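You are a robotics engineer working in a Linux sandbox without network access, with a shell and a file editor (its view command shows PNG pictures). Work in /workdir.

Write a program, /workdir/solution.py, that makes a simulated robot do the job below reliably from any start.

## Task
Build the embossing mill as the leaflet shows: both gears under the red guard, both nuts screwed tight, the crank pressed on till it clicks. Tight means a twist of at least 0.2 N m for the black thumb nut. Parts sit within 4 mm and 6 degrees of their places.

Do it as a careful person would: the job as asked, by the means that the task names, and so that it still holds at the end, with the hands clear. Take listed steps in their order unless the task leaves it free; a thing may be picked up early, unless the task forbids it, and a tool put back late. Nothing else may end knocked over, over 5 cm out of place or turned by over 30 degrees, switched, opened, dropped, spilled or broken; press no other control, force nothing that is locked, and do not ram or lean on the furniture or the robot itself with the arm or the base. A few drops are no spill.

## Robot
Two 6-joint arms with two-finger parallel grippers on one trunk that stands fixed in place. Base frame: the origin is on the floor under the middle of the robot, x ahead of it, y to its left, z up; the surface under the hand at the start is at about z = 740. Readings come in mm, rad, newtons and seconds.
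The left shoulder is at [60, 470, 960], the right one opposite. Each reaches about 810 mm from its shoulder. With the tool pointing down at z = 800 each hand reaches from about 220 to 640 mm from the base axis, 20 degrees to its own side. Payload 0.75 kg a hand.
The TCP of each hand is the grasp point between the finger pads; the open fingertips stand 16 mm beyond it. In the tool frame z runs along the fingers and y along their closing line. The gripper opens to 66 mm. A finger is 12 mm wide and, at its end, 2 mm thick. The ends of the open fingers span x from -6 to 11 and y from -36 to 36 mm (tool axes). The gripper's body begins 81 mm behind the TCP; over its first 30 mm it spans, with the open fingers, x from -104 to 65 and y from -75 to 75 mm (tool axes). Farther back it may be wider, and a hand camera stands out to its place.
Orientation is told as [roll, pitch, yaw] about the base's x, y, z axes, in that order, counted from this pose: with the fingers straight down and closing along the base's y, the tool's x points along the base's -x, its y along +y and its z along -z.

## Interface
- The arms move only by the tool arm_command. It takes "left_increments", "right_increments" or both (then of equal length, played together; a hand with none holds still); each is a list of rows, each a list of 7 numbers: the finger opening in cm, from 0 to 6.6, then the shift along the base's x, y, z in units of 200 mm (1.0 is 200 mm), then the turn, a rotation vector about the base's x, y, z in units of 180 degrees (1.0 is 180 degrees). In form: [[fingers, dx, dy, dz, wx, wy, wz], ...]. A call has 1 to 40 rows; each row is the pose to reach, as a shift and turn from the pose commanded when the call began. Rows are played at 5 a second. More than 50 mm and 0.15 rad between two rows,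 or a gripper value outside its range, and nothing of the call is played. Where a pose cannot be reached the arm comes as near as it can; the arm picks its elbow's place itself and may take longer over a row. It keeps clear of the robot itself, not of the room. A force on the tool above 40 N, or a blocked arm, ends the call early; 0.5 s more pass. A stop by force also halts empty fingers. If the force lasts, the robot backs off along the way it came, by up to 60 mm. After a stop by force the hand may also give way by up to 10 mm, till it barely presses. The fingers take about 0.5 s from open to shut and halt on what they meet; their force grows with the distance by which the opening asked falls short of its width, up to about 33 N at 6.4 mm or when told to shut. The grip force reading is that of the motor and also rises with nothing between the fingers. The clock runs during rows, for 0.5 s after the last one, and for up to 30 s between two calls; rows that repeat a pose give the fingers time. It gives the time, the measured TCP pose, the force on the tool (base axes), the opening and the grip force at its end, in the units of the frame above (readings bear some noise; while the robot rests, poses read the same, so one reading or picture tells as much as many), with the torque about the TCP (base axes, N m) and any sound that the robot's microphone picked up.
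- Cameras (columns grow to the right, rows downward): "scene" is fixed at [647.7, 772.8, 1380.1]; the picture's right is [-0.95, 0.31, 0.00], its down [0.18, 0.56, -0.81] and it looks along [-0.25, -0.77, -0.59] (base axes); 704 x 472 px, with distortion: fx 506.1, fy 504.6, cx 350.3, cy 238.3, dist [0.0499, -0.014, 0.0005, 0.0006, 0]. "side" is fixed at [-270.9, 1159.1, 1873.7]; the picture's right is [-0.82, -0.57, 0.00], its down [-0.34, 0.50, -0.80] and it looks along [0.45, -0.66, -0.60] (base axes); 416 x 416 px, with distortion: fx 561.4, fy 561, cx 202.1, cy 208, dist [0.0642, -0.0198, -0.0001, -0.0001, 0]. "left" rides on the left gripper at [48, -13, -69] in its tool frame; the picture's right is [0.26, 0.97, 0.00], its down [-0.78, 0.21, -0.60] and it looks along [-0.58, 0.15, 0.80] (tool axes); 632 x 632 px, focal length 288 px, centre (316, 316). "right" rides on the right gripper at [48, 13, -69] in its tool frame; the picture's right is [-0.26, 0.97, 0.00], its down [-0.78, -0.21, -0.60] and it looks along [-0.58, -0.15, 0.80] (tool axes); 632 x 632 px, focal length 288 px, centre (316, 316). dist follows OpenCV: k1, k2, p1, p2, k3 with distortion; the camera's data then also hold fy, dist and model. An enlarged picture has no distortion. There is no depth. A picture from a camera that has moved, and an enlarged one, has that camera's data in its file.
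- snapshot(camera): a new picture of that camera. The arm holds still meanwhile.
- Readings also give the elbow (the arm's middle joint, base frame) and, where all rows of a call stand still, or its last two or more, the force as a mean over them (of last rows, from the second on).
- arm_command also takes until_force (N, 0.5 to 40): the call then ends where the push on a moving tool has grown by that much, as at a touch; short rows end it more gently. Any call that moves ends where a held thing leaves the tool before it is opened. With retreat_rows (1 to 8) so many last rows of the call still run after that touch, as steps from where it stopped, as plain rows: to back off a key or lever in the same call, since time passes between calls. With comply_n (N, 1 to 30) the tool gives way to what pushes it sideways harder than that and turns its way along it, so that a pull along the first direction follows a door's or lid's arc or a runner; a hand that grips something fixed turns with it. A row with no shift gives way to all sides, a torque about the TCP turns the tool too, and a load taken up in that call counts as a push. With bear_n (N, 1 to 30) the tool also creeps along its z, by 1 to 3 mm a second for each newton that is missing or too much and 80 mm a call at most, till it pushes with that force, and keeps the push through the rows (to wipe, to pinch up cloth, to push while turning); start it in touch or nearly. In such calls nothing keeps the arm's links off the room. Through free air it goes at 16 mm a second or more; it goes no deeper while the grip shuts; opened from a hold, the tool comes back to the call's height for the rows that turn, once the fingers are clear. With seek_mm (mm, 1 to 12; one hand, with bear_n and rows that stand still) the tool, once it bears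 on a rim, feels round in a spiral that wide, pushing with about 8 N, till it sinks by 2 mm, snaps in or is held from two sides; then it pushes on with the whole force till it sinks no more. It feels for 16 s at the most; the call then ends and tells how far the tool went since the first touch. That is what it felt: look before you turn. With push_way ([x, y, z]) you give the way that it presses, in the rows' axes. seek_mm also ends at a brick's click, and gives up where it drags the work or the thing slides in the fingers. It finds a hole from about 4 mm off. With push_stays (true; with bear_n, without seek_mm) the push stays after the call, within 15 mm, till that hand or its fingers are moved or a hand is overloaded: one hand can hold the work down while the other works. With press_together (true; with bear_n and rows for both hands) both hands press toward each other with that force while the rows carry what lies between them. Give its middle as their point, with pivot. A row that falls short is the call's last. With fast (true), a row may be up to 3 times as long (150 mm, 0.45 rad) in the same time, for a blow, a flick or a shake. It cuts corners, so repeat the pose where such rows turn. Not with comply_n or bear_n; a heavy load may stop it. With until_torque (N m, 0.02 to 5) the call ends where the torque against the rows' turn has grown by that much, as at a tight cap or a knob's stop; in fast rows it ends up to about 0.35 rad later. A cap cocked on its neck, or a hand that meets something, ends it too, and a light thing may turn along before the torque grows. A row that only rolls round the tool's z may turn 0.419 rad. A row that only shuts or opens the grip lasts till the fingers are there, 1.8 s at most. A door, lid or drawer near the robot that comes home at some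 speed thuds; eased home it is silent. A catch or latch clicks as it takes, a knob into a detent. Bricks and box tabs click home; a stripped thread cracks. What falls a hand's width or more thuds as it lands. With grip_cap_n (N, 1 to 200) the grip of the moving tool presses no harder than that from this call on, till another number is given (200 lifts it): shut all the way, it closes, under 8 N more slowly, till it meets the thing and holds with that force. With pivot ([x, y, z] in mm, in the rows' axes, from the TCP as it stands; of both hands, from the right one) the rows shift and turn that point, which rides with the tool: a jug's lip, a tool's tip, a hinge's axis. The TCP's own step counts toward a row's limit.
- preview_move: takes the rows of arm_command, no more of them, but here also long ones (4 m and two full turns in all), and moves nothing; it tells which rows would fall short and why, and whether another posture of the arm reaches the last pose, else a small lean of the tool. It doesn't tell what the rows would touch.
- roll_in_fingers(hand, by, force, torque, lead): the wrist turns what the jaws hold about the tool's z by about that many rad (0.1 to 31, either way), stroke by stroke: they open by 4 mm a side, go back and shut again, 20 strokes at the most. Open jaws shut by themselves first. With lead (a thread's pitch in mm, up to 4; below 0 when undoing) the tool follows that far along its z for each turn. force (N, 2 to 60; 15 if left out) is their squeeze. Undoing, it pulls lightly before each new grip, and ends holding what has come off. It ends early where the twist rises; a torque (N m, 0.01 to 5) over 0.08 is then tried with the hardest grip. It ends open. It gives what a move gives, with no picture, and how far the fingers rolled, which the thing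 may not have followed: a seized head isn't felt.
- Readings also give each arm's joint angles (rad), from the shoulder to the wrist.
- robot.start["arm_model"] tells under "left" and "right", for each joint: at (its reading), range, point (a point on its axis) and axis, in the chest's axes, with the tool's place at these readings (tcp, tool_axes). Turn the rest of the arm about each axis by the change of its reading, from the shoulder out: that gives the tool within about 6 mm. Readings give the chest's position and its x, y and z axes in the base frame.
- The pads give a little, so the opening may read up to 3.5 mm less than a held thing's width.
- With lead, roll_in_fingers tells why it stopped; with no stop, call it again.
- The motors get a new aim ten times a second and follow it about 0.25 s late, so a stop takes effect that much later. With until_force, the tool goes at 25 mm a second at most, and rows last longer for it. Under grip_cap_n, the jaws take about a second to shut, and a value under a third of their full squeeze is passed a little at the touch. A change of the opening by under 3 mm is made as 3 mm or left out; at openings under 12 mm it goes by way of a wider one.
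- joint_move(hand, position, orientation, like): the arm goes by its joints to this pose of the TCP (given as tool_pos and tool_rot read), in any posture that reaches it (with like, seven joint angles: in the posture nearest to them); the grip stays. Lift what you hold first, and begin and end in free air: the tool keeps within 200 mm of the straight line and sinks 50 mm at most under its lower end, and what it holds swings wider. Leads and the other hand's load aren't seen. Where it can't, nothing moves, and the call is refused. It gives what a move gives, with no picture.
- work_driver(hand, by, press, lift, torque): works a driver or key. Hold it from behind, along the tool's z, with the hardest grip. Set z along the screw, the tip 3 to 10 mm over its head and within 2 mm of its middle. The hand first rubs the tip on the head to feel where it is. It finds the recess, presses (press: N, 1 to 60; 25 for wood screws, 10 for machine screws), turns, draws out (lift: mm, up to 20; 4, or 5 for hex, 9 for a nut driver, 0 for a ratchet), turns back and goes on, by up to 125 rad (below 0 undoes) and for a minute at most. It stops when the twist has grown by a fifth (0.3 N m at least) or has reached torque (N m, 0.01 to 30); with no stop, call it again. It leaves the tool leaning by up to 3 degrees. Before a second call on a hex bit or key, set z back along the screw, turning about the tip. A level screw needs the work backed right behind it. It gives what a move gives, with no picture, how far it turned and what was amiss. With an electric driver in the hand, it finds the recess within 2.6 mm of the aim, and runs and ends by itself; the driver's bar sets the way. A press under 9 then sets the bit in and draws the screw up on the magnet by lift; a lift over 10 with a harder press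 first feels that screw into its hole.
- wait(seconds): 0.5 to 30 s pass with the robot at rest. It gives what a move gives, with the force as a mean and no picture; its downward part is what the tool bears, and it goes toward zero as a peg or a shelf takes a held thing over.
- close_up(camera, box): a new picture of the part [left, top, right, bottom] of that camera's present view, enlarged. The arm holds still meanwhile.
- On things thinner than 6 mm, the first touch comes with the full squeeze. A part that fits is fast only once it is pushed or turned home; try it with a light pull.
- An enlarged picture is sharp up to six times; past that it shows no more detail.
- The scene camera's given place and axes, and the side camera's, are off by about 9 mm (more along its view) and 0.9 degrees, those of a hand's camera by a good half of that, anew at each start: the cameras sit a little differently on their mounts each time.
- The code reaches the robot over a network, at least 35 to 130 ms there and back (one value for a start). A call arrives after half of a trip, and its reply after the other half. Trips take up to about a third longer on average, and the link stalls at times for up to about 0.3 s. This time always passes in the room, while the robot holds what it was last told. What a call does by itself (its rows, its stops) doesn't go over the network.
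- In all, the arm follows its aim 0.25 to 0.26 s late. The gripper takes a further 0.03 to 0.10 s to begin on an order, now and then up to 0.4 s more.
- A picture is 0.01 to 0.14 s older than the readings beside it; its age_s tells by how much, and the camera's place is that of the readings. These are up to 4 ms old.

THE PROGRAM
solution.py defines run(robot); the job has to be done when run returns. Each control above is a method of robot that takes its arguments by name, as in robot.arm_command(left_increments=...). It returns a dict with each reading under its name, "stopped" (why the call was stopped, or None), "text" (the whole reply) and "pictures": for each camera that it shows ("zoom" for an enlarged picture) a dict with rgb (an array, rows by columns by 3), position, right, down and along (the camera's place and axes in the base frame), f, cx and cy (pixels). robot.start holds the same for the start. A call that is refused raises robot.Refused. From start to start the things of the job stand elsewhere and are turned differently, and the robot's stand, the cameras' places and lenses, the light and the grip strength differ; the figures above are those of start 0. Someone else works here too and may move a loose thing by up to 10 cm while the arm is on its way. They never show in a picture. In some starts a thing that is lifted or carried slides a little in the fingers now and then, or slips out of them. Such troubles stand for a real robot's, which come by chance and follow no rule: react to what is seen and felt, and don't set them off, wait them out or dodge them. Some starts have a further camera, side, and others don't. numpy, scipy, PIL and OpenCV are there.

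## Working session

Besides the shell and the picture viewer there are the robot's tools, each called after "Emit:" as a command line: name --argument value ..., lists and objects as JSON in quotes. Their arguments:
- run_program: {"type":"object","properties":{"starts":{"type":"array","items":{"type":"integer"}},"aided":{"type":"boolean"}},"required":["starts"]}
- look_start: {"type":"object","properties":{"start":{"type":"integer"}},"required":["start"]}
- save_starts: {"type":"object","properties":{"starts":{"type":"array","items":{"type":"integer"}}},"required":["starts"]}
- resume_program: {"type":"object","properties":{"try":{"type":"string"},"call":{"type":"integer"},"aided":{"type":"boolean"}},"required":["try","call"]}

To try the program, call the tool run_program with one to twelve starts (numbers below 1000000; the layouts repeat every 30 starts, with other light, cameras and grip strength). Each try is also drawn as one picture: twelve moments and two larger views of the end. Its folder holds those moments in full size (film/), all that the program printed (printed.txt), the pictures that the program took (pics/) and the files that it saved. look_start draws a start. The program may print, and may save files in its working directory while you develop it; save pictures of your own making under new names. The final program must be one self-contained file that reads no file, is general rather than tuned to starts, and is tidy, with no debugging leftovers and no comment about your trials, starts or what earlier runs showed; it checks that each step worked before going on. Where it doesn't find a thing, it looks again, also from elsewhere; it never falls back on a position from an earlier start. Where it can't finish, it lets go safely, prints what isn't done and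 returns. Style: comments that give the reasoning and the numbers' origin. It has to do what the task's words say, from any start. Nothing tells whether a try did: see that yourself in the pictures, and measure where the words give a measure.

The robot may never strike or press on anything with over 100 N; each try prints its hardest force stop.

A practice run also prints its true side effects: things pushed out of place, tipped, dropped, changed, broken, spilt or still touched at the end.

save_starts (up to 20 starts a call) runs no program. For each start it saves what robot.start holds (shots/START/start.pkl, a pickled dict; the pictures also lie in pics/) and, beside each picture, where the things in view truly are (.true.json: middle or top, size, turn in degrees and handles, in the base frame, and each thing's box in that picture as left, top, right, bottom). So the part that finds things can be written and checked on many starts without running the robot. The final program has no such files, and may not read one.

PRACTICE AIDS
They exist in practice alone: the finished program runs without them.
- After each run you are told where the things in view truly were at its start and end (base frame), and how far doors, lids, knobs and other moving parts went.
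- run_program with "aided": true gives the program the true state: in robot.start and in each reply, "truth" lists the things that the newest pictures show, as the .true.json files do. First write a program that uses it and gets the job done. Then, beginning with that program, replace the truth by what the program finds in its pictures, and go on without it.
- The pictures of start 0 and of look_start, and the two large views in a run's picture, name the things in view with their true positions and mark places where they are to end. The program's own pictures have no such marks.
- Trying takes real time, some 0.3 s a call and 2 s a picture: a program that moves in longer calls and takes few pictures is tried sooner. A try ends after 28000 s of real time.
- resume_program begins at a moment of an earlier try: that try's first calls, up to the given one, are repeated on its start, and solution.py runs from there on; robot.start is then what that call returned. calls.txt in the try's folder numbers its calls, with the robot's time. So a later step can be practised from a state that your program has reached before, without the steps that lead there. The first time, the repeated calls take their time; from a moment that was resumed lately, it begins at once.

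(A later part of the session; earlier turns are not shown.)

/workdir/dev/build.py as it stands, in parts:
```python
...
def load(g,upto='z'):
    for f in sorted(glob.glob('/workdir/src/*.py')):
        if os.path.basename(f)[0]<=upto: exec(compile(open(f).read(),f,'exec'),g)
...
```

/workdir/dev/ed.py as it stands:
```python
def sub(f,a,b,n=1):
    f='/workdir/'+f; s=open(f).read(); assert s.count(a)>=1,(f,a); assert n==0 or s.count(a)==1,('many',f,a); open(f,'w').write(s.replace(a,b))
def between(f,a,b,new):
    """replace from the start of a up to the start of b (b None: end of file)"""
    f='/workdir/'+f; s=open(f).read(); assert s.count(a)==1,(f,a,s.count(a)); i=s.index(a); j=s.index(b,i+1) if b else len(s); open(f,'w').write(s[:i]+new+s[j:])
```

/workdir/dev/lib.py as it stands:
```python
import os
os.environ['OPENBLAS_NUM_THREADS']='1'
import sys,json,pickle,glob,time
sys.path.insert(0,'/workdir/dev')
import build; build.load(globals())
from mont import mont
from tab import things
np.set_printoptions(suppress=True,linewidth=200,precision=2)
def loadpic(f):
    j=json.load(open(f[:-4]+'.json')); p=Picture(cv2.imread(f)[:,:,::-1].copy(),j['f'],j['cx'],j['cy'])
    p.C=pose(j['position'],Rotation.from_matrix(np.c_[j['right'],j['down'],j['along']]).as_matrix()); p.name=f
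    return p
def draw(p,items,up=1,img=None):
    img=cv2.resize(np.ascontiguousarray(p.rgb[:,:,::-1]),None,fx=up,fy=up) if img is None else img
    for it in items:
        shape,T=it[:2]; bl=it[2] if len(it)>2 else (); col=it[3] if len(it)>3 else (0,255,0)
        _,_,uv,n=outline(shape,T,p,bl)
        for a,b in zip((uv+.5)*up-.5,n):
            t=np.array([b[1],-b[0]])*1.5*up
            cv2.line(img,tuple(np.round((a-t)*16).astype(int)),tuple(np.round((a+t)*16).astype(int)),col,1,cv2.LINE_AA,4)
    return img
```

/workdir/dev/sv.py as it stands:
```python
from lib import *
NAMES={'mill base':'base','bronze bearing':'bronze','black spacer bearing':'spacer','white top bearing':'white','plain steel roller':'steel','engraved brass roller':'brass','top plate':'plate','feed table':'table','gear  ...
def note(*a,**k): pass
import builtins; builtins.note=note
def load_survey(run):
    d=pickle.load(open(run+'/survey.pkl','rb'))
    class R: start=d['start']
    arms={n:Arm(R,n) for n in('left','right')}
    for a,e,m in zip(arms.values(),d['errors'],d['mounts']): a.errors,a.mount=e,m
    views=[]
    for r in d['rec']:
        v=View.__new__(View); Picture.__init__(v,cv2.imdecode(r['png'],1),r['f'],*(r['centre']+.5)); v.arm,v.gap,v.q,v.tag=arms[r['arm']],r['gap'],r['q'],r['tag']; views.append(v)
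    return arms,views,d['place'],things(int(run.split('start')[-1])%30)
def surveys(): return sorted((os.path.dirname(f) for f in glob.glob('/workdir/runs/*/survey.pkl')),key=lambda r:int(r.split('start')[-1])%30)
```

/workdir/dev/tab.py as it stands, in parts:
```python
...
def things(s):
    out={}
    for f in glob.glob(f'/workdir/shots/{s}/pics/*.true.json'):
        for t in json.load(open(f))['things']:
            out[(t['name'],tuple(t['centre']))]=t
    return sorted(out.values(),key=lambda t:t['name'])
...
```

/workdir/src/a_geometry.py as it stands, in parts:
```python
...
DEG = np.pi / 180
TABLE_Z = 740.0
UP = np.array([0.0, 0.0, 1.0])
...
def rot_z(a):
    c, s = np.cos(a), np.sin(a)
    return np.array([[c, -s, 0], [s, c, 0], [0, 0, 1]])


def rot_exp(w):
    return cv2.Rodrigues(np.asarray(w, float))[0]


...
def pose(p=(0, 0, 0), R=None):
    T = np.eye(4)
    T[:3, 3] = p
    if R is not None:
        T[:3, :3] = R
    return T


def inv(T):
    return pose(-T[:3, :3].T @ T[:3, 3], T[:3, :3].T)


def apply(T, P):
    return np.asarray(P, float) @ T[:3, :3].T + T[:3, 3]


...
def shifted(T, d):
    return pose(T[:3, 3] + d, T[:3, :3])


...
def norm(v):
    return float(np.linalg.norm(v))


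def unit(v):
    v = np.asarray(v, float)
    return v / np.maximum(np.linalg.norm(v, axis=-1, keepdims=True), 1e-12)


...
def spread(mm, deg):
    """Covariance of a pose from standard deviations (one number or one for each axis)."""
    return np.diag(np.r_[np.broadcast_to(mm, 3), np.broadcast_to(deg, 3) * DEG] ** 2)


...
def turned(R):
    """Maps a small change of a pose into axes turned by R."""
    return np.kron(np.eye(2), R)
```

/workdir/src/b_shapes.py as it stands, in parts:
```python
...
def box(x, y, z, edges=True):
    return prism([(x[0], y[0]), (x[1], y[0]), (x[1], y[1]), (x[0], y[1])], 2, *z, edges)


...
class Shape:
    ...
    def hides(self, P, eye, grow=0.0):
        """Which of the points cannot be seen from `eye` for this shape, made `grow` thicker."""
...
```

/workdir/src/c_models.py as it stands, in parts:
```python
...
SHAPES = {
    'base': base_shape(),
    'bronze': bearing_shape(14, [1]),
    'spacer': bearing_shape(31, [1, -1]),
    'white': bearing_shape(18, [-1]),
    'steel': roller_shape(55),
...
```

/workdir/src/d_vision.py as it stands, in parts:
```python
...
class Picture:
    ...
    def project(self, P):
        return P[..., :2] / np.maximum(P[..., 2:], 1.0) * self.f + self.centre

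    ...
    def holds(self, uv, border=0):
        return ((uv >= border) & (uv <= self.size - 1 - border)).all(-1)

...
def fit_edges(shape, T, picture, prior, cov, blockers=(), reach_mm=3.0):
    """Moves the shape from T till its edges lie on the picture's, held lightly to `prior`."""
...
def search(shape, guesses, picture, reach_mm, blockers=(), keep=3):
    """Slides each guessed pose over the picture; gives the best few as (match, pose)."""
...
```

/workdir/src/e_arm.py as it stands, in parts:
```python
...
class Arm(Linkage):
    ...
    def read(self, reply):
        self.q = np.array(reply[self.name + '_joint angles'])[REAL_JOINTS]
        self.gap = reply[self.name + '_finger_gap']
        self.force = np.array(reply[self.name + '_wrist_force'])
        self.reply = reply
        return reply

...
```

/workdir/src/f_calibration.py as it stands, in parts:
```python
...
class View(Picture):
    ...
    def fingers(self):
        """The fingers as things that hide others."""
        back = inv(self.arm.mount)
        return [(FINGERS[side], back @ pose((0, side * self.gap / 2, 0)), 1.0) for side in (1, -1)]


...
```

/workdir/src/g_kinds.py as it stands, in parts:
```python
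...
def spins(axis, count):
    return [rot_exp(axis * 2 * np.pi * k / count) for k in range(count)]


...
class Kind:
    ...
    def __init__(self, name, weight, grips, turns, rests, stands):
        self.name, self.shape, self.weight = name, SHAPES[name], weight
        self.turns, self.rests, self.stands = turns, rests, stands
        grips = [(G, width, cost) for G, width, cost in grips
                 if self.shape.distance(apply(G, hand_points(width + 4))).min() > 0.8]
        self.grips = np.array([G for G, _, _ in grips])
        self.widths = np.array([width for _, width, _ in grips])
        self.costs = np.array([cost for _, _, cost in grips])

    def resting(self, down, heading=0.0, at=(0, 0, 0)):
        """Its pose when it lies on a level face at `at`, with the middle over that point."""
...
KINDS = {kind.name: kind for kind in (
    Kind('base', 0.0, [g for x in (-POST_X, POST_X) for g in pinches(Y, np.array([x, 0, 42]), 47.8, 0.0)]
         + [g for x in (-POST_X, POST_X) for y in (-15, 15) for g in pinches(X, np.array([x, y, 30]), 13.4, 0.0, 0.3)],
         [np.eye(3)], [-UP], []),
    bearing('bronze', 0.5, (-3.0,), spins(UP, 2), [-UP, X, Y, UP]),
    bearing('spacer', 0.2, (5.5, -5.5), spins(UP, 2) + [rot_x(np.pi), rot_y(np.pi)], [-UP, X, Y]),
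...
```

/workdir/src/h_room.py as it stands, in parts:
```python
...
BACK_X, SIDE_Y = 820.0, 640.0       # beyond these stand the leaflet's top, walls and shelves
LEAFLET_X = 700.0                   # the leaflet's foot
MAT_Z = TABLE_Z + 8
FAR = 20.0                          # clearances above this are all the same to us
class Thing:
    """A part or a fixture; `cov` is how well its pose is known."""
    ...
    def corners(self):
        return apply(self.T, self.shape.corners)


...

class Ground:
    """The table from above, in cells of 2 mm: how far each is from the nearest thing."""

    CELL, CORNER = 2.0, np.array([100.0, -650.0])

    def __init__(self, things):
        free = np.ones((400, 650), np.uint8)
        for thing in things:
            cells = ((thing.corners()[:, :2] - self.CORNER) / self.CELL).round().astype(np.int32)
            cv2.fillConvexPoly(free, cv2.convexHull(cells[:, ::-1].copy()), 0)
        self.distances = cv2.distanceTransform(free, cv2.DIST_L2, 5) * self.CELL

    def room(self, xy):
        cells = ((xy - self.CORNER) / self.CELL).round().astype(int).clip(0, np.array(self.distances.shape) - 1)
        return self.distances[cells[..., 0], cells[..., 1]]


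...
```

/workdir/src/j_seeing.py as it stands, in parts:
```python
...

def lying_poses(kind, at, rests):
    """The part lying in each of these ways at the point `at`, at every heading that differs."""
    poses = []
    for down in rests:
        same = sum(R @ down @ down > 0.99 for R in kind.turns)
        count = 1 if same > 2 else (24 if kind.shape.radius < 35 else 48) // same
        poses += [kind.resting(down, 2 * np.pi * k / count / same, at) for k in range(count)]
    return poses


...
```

```bash
cd /workdir
python3 - <<'E'
import sys; sys.path.insert(0,'dev')
from ed import *
s=open('src/j_seeing.py').read()
s=s[:s.index('def lying_poses')]+'''def lying_poses(kind, down, lean):
    """The part lying that way down at every heading that differs, and tipped by `lean` degrees
    to every side, as when it rests on a mat's edge."""
    same = sum(R @ down @ down > 0.99 for R in kind.turns)
    count = 1 if same > 2 else (24 if kind.shape.radius < 35 or lean else 48) // same
    sides = spins(UP, 4 + lean // 4) if lean else [np.eye(3)]
    return [pose(R=rot_exp(side[0] * lean * DEG)) @ kind.resting(down, 2 * np.pi * k / count / same)
            for k in range(count) for side in sides]


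def find(kind, view, at, reach_mm, blockers):
    """Seeks a part in any of its ways of lying, with its middle near the ray through `at`, a
    point of the face on which it lies. Gives the likeliest as (merit, score, pose, cov)."""
    camera, shape = view.camera(), kind.shape
    ray = unit(at - camera[:3, 3])
    best = (-1.0, 0.0, None, None)
    for (rank, down), lean in itertools.product(enumerate(kind.rests), kind.leans):
        guesses = []
        for T in lying_poses(kind, down, lean):
            middle = apply(T, shape.middle)
            height = middle[2] - apply(T, shape.corners)[:, 2].min()
            guesses.append(inv(camera) @ shifted(T, at + ray * height / ray[2] - middle))
        cov = spread((4, 4, 4), (7, 7, 7) if lean else (2, 2, 4))
        for _, S in search(shape, guesses, view, reach_mm, blockers, keep=3):
            fit = fit_edges(shape, S, view, S, turned(camera[:3, :3].T) @ cov @ turned(camera[:3, :3]), blockers, 2.5)
            DEBUG.append((rank, lean, fit.score, fit.count, camera @ fit.T))
            merit = fit.score - 0.02 * (rank > 0) - 0.03 * (lean > 0)
            best = max(best, (merit, fit.score, camera @ fit.T, cov), key=lambda result: result[0])
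    return best
DEBUG=[]
'''
open('src/j_seeing.py','w').write(s)
sub('src/g_kinds.py','''        self.turns, self.rests, self.stands = turns, rests, stands
''','''        self.turns, self.rests, self.stands = turns, rests, stands
        self.leans = (0, 18, 36) if self.shape.radius < 30 else (0, 12)
''')
E
cat > dev/sv4.py <<'E'
from sv import *
from multiprocessing import Pool
GROUP={'spacer':('spacer','nut'),'nut':('spacer','nut')}
def job(r):
    arms,views,place,T=load_survey(r); b=[t for t in T if 'base' in t['name']][0]; out=[]
    off=np.r_[apply(pose((*place[:2],0),rot_z(place[2])),SHAPES['base'].middle)[:2]-b['centre'][:2],0]
    for n,v in enumerate(views):
        if v.tag[0]!='zoom': continue
        t=T[v.tag[2]]; k=NAMES[t['name']]
        if k=='base': continue
        p=np.array(t['centre'])+off; eye=v.camera()[:3,3]; z=t['foot_top_z'][0]; z=744 if z<750 else z; at=p+(p-eye)*(p[2]-z)/(eye[2]-p[2])+np.random.default_rng(n).normal(0,4,3)*(1,1,0)
        for kk in GROUP.get(k,(k,)):
            t0=time.time(); DEBUG.clear(); find(KINDS[kk],v,at,14+.2*SHAPES[kk].radius,v.fingers())
            out.append(dict(run=r,n=n,true=k,kind=kk,t=t,p=p,hyp=list(DEBUG),cpu=time.time()-t0,idx=v.tag[2]))
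        v._levels={}
    return out
if __name__=='__main__':
    rs=[r for r in surveys() if r[-12:] not in('028_start46','028_start47','028_start49') and r[-2:] not in('46','47','49','43','44')]
    with Pool(2) as P: R=sum(P.map(job,rs,1),[])
    pickle.dump(R,open('/tmp/sv4.pkl','wb'))
E
cat > dev/sv5.py <<'E'
from sv import *
R=pickle.load(open('/tmp/sv4.pkl','rb'))
def tilt(k,T):
    if k in('steel','brass','crank'): return 90
    a=np.arccos(T[2,2])/DEG; return min(a,180-a) if k=='spacer' else a
for k in KINDS:
    rs=[r for r in R if r['true']==k and r['kind']==k]
    if not rs: continue
    bad=[];sc=[]
    for r in rs:
        if not r['hyp']: bad.append((r['run'][-2:],r['n'],'none')); continue
        h=max(r['hyp'],key=lambda h:h[2]-.02*(h[0]>0)-.03*(h[1]>0)); T=h[4]; e=norm(apply(T,SHAPES[k].middle)-r['p']); dt=tilt(k,T)-r['t']['tilt']
        if e>9 or abs(dt)>8: bad.append((r['run'][-2:],r['n'],round(h[2],2),int(e),int(tilt(k,T)),r['t']['tilt']))
        else: sc.append(h[2])
    print(k,len(rs),'cpu',round(np.mean([r['cpu'] for r in rs]),1),np.percentile(sc,[0,10,50,90]),len(bad),bad[:7])
E
cd dev; time python3 sv4.py && python3 sv5.py
```

```text
bronze 64 cpu 1.5 [0.51 0.65 0.71 0.77] 7 [('34', 12, 0.76, 4, 8, 0), ('36', 13, 0.78, 5, 178, 0), ('39', 6, 0.48, 5, 90, 0), ('39', 36, 0.46, 18, 89, 0), ('11', 3, 0.73, 4, 178, 0), ('42', 21, 0.48, 22, 90, 0), ('42', 30, 0.7, 10, 0, 0)]
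spacer 55 cpu 1.0 [0.49 0.65 0.73 0.78] 1 [('39', 10, 0.6, 7, 78, 0)]
white 63 cpu 1.5 [0.66 0.69 0.75 0.84] 3 [('40', 17, 0.95, 4, 16, 0), ('40', 27, 0.83, 6, 13, 0), ('11', 37, 0.71, 4, 58, 0)]
steel 15 cpu 0.3 [0.47 0.52 0.57 0.6 ] 2 [('37', 48, 0.26, 27, 90, 90), ('39', 50, 0.22, 13, 90, 90)]
brass 13 cpu 0.3 [0.44 0.48 0.53 0.55] 0 []
plate 11 cpu 0.2 [0.72 0.72 0.76 0.85] 0 []
nut 71 cpu 0.6 [0.66 0.67 0.7  0.78] 8 [('t2', 2, 0.72, 2, 140, 40), ('t2', 11, 0.76, 1, 10, 0), ('t2', 33, 0.68, 7, 132, 40), ('t3', 10, 0.66, 5, 179, 0), ('39', 3, 0.79, 2, 8, 0), ('39', 11, 0.72, 5, 179, 0), ('40', 32, 0.48, 9, 90, 0)]
guard 34 cpu 1.1 [0.73 0.78 0.85 0.91] 2 [('34', 38, 0.72, 11, 90, 90), ('38', 30, 0.74, 1, 100, 81)]
table 59 cpu 0.7 [0.56 0.6  0.68 0.79] 6 [('t2', 15, 0.88, 10, 1, 0), ('t3', 36, 0.73, 10, 1, 0), ('34', 14, 0.71, 8, 59, 71), ('37', 39, 0.63, 13, 0, 0), ('38', 29, 0.74, 13, 2, 0), ('11', 14, 0.74, 11, 0, 0)]
crank 11 cpu 0.5 [0.5  0.5  0.54 0.57] 0 []
real	4m7.250s
user	8m3.995s
sys	0m0.549s
```

```bash
cd /workdir && cat > dev/sv6.py <<'E'
from sv import *
R=pickle.load(open('/tmp/sv4.pkl','rb'))
for k in('steel','brass'):
    o=[]
    for r in R:
        if r['true']==k:
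            g=[h[2] for h in r['hyp'] if h[4][1,0]<0]; b=[h[2] for h in r['hyp'] if h[4][1,0]>0]; o.append((round(max(g,default=0),2),round(max(b,default=0),2)))
    print(k,o)
ims=[]
for run,n in (('37',48),('39',50),('39',6),('42',21),('36',13),('40',32),('39',10),('34',14)):
    r=[r for r in R if r['run'][-2:]==run and r['n']==n and r['kind']==r['true']][0]; v=load_survey(r['run'])[1][n]
    h=max(r['hyp'],key=lambda h:h[2]-.02*(h[0]>0)-.03*(h[1]>0)); ims.append(cv2.resize(draw(v,[(SHAPES[r['kind']],inv(v.camera())@h[4])]),(380,380),interpolation=cv2.INTER_AREA))
cv2.imwrite('/tmp/a.png',np.vstack([np.hstack(ims[:4]),np.hstack(ims[4:8])]))
E
cd dev; python3 sv6.py
```

```text
steel [(0.63, 0.56), (0.54, 0.49), (0.6, 0.55), (0.57, 0.53), (0.58, 0.2), (0.57, 0.53), (0.23, 0.26), (0.61, 0.55), (0.59, 0.51), (0.23, 0.22), (0.52, 0.23), (0.52, 0.48), (0.47, 0.45), (0.57, 0.58), (0.54, 0.21)]
brass [(0.61, 0.51), (0.54, 0.49), (0.54, 0.47), (0.49, 0.45), (0.49, 0.45), (0.5, 0.47), (0.56, 0.51), (0.54, 0.47), (0.51, 0.5), (0.44, 0.41), (0.55, 0.5), (0.53, 0.44), (0.55, 0.51)]
```

View /tmp/a.png

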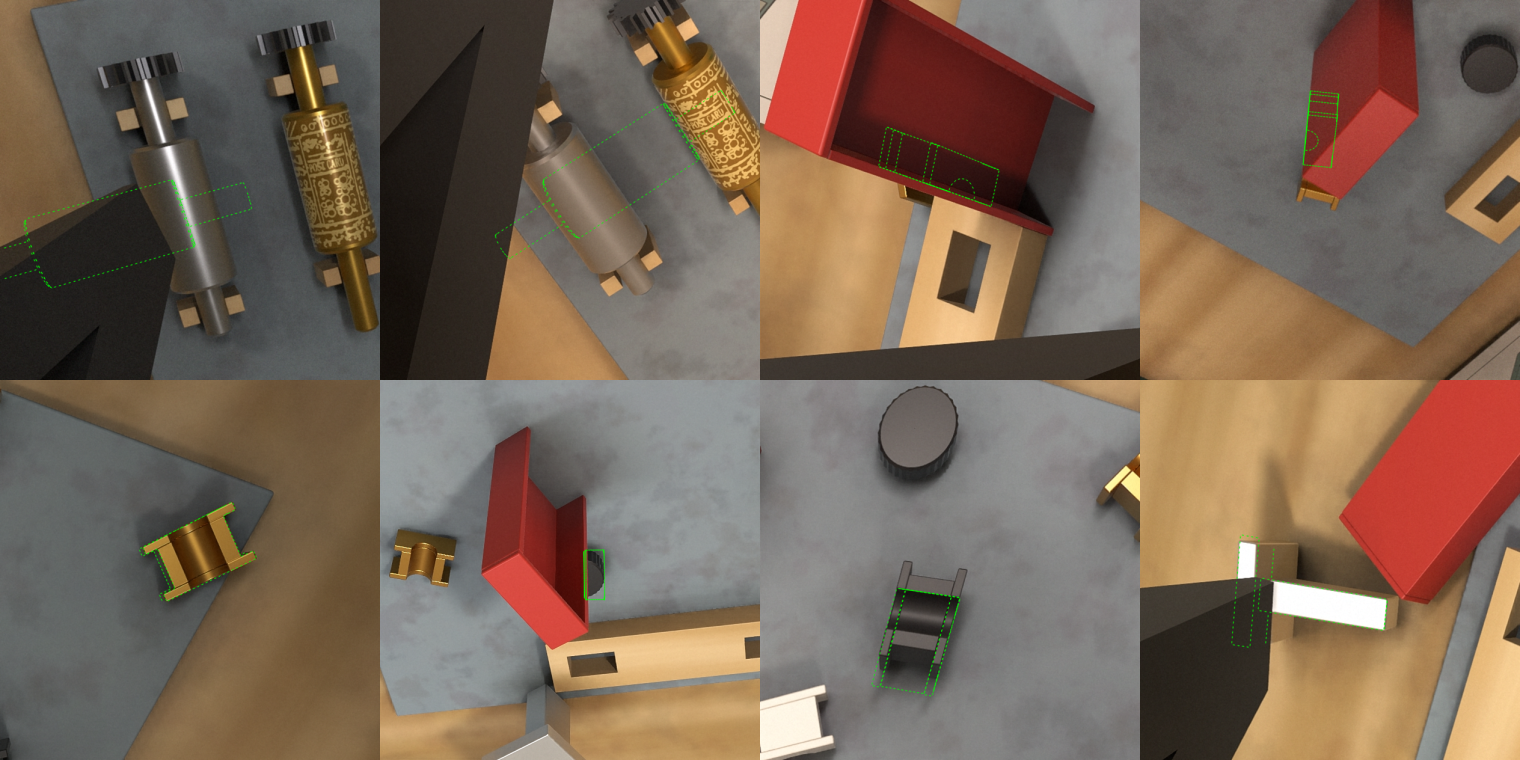

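```bash
cd /workdir && cat > src/j_topview.py <<'E'
# ----------------------------------------------------------------------------------------
# The table from above: a whole picture, laid flat on it, tells by colour where things stand.
# Colours are taken in logarithms and against the wood's own, which cancels light and camera.
# ----------------------------------------------------------------------------------------

WORK_AREA = (GROUND_POINTS[..., 0] > 205) & (GROUND_POINTS[..., 0] < BACK_X) & (abs(GROUND_POINTS[..., 1] + 30) < 560)


def morph(mask, operation, mm):
    size = int(mm / CELL) | 1
    return cv2.morphologyEx(mask.astype(np.uint8), operation, cv2.getStructuringElement(cv2.MORPH_ELLIPSE, (size, size))) > 0


def patches(mask, least_area):
    """The connected parts of a mask that have at least so many square mm."""
    count, labels, stats, _ = cv2.connectedComponentsWithStats(mask.astype(np.uint8))
    return [labels == k for k in range(1, count) if stats[k, cv2.CC_STAT_AREA] * CELL ** 2 >= least_area]


def slab(patch, top):
    """The smallest box round a patch, from the table up to `top`."""
    (x, y), (length, width), degrees = cv2.minAreaRect(GROUND_POINTS[patch][:, :2].astype(np.float32))
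    shape = Shape([box((-length / 2 - 1, length / 2 + 1), (-width / 2 - 1, width / 2 + 1), (0, top - TABLE_Z))], (), 20.0)
    return Thing(shape, pose((x, y, TABLE_Z), rot_z(degrees * DEG)))


class TopView:
    """`seen` marks the cells that the picture shows well, `masks` those of each colour."""

    def __init__(self, view):
        camera = view.camera()
        self.eye = camera[:3, 3]
        P = apply(inv(camera), GROUND_POINTS)
        uv = view.project(P)
        seen = WORK_AREA & view.holds(uv, 2) & (P[..., 2] > 0) & (unit(self.eye - GROUND_POINTS)[..., 2] > np.cos(55 * DEG))
        for shape, place, _ in view.fingers():
            back = inv(place)
            seen[seen] = ~shape.hides(apply(back, P[seen]), back[:3, 3], 2.0)
        image = cv2.GaussianBlur(view.rgb.astype(np.float32), (0, 0), 0.6)
        log = np.log(cv2.remap(image, uv.astype(np.float32), None, cv2.INTER_LINEAR) + 4)
        warmth = log[..., 0] - log[..., 2]
        log -= np.median(log[seen & (warmth > np.percentile(warmth[seen], 80) - 0.12)], 0)
        bright, red, blue = log[..., 1], log[..., 0] - log[..., 1], log[..., 2] - log[..., 1]
        around = cv2.medianBlur((np.where(seen, bright, -0.1) * 60 + 180).clip(0, 255).astype(np.uint8), 35) / 60 - 3
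        # Measured (red, blue): wood (0, 0), mat (-0.25, 0.39), black, white and steel (-0.18, 0.34),
        # bronze (0.1, -0.35), brass (0, -0.2), the guard (0.85, 0.2), green paint (-0.53, 0.3).
        neutral = (blue > 0.2) & (red > -0.36) & (red < 0)
        grey = neutral & ((red > -0.205) | (bright < around - 0.33) | (bright > 0.17))
        masks = {'red': red > 0.42, 'green': red < -0.38, 'gold': (blue < -0.14) & (red < 0.42), 'grey': grey,
                 'dark': grey & (bright < -0.1), 'light': grey & (bright > 0.12), 'mat': neutral & ~grey,
                 'wood': (abs(red) < 0.1) & (abs(blue) < 0.14)}
        self.seen, self.bright = seen, bright
        self.masks = {colour: morph(morph(mask & seen, cv2.MORPH_CLOSE, 6), cv2.MORPH_OPEN, 6) for colour, mask in masks.items()}

    def flatten(self, P):
        """Where points above the table show on it."""
        return self.eye + (P - self.eye) * (MAT_Z - self.eye[2]) / np.minimum(P[..., 2:] - self.eye[2], -20)

    def cover(self, things):
        """The cells that these things hide."""
        return ground_mask(self.flatten(apply(thing.T, solid.corners)) for thing in things for solid in thing.shape.solids)

    def leaflet(self):
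        """The cells of the leaflet's sheet, by far the largest light patch beyond the parts."""
        sheets = patches(self.masks['grey'] & (GROUND_POINTS[..., 0] > 640), 5000)
        return ground_mask(GROUND_POINTS[sheet] for sheet in sheets)

    def base_middle(self):
        """The base is the one green patch of its size. None if there is none."""
        green = self.masks['green'] & ~self.leaflet()
        share = cv2.GaussianBlur(green.astype(np.float32), (0, 0), 50 / CELL)
        cell = np.unravel_index(share.argmax(), share.shape)
        if share[cell] < 0.4:       # the top plate, with a quarter of the base's area, gives 0.28
            return None
        return GROUND_POINTS[cell] + (self.eye - GROUND_POINTS[cell]) * 20 / (self.eye[2] - MAT_Z)
E
python3 - <<'E'
import sys; sys.path.insert(0,'dev')
from ed import *
s=open('src/h_room.py').read()
s=s[:s.index('class Ground:')]+'''CELL, CORNER, CELLS = 2.0, np.array([100.0, -650.0]), (400, 650)     # a grid over the table
GROUND_POINTS = np.insert(np.indices(CELLS).transpose(1, 2, 0) * CELL + CORNER, 2, MAT_Z, 2)


def ground_mask(groups):
    """The cells within the outline of any of these groups of points, seen from above."""
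    mask = np.zeros(CELLS, np.uint8)
    for points in groups:
        cells = ((points[:, 1::-1] - CORNER[::-1]) / CELL).round().astype(np.int32)
        cv2.fillConvexPoly(mask, cv2.convexHull(cells), 1)
    return mask > 0


def at_cells(grid, points):
    cells = ((points[..., :2] - CORNER) / CELL).round().astype(int).clip(0, np.array(CELLS) - 1)
    return grid[cells[..., 0], cells[..., 1]]


class Ground:
    """How far each point of the table is from the nearest of these things."""

    def __init__(self, things):
        free = ~ground_mask(thing.corners() for thing in things)
        self.distances = cv2.distanceTransform(free.astype(np.uint8), cv2.DIST_L2, 5) * CELL

    def room(self, points):
        return at_cells(self.distances, points)
'''
s=s.replace("LEAFLET_X = 700.0                   # the leaflet's foot\n","")
open('src/h_room.py','w').write(s)
E
cat > dev/sv7.py <<'E'
from sv import *
COL={'mat':(120,90,60),'wood':(60,90,110),'grey':(160,160,160),'dark':(0,0,0),'light':(255,255,255),'gold':(0,220,255),'red':(0,0,255),'green':(0,200,0)}
ims=[]
for r in sys.argv[1:]:
    arms,views,place,T=load_survey(glob.glob('/workdir/runs/*_start'+r+'/survey.pkl')[-1][:-11]); row=[]
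    for v in views:
        if v.tag[0]=='wide' and (v.arm.name=='left' or v.tag[1]==1):
            t=TopView(v); im=np.full((*CELLS,3),(255,0,255),np.uint8); im[~t.seen]=(60,30,60)
            for k,c in COL.items(): im[t.masks[k]]=c
            m=t.leaflet(); im[m&~morph(m,cv2.MORPH_ERODE,6)]=(255,255,0)
            row.append(im[50:365,300:595] if v.arm.name=='left' else im[50:365,60:355])
    ims.append(np.hstack(row))
cv2.imwrite('/tmp/a.png',np.vstack(ims))
E
cd dev; python3 sv7.py 2 39 42 37
```

```text
(no output)
```

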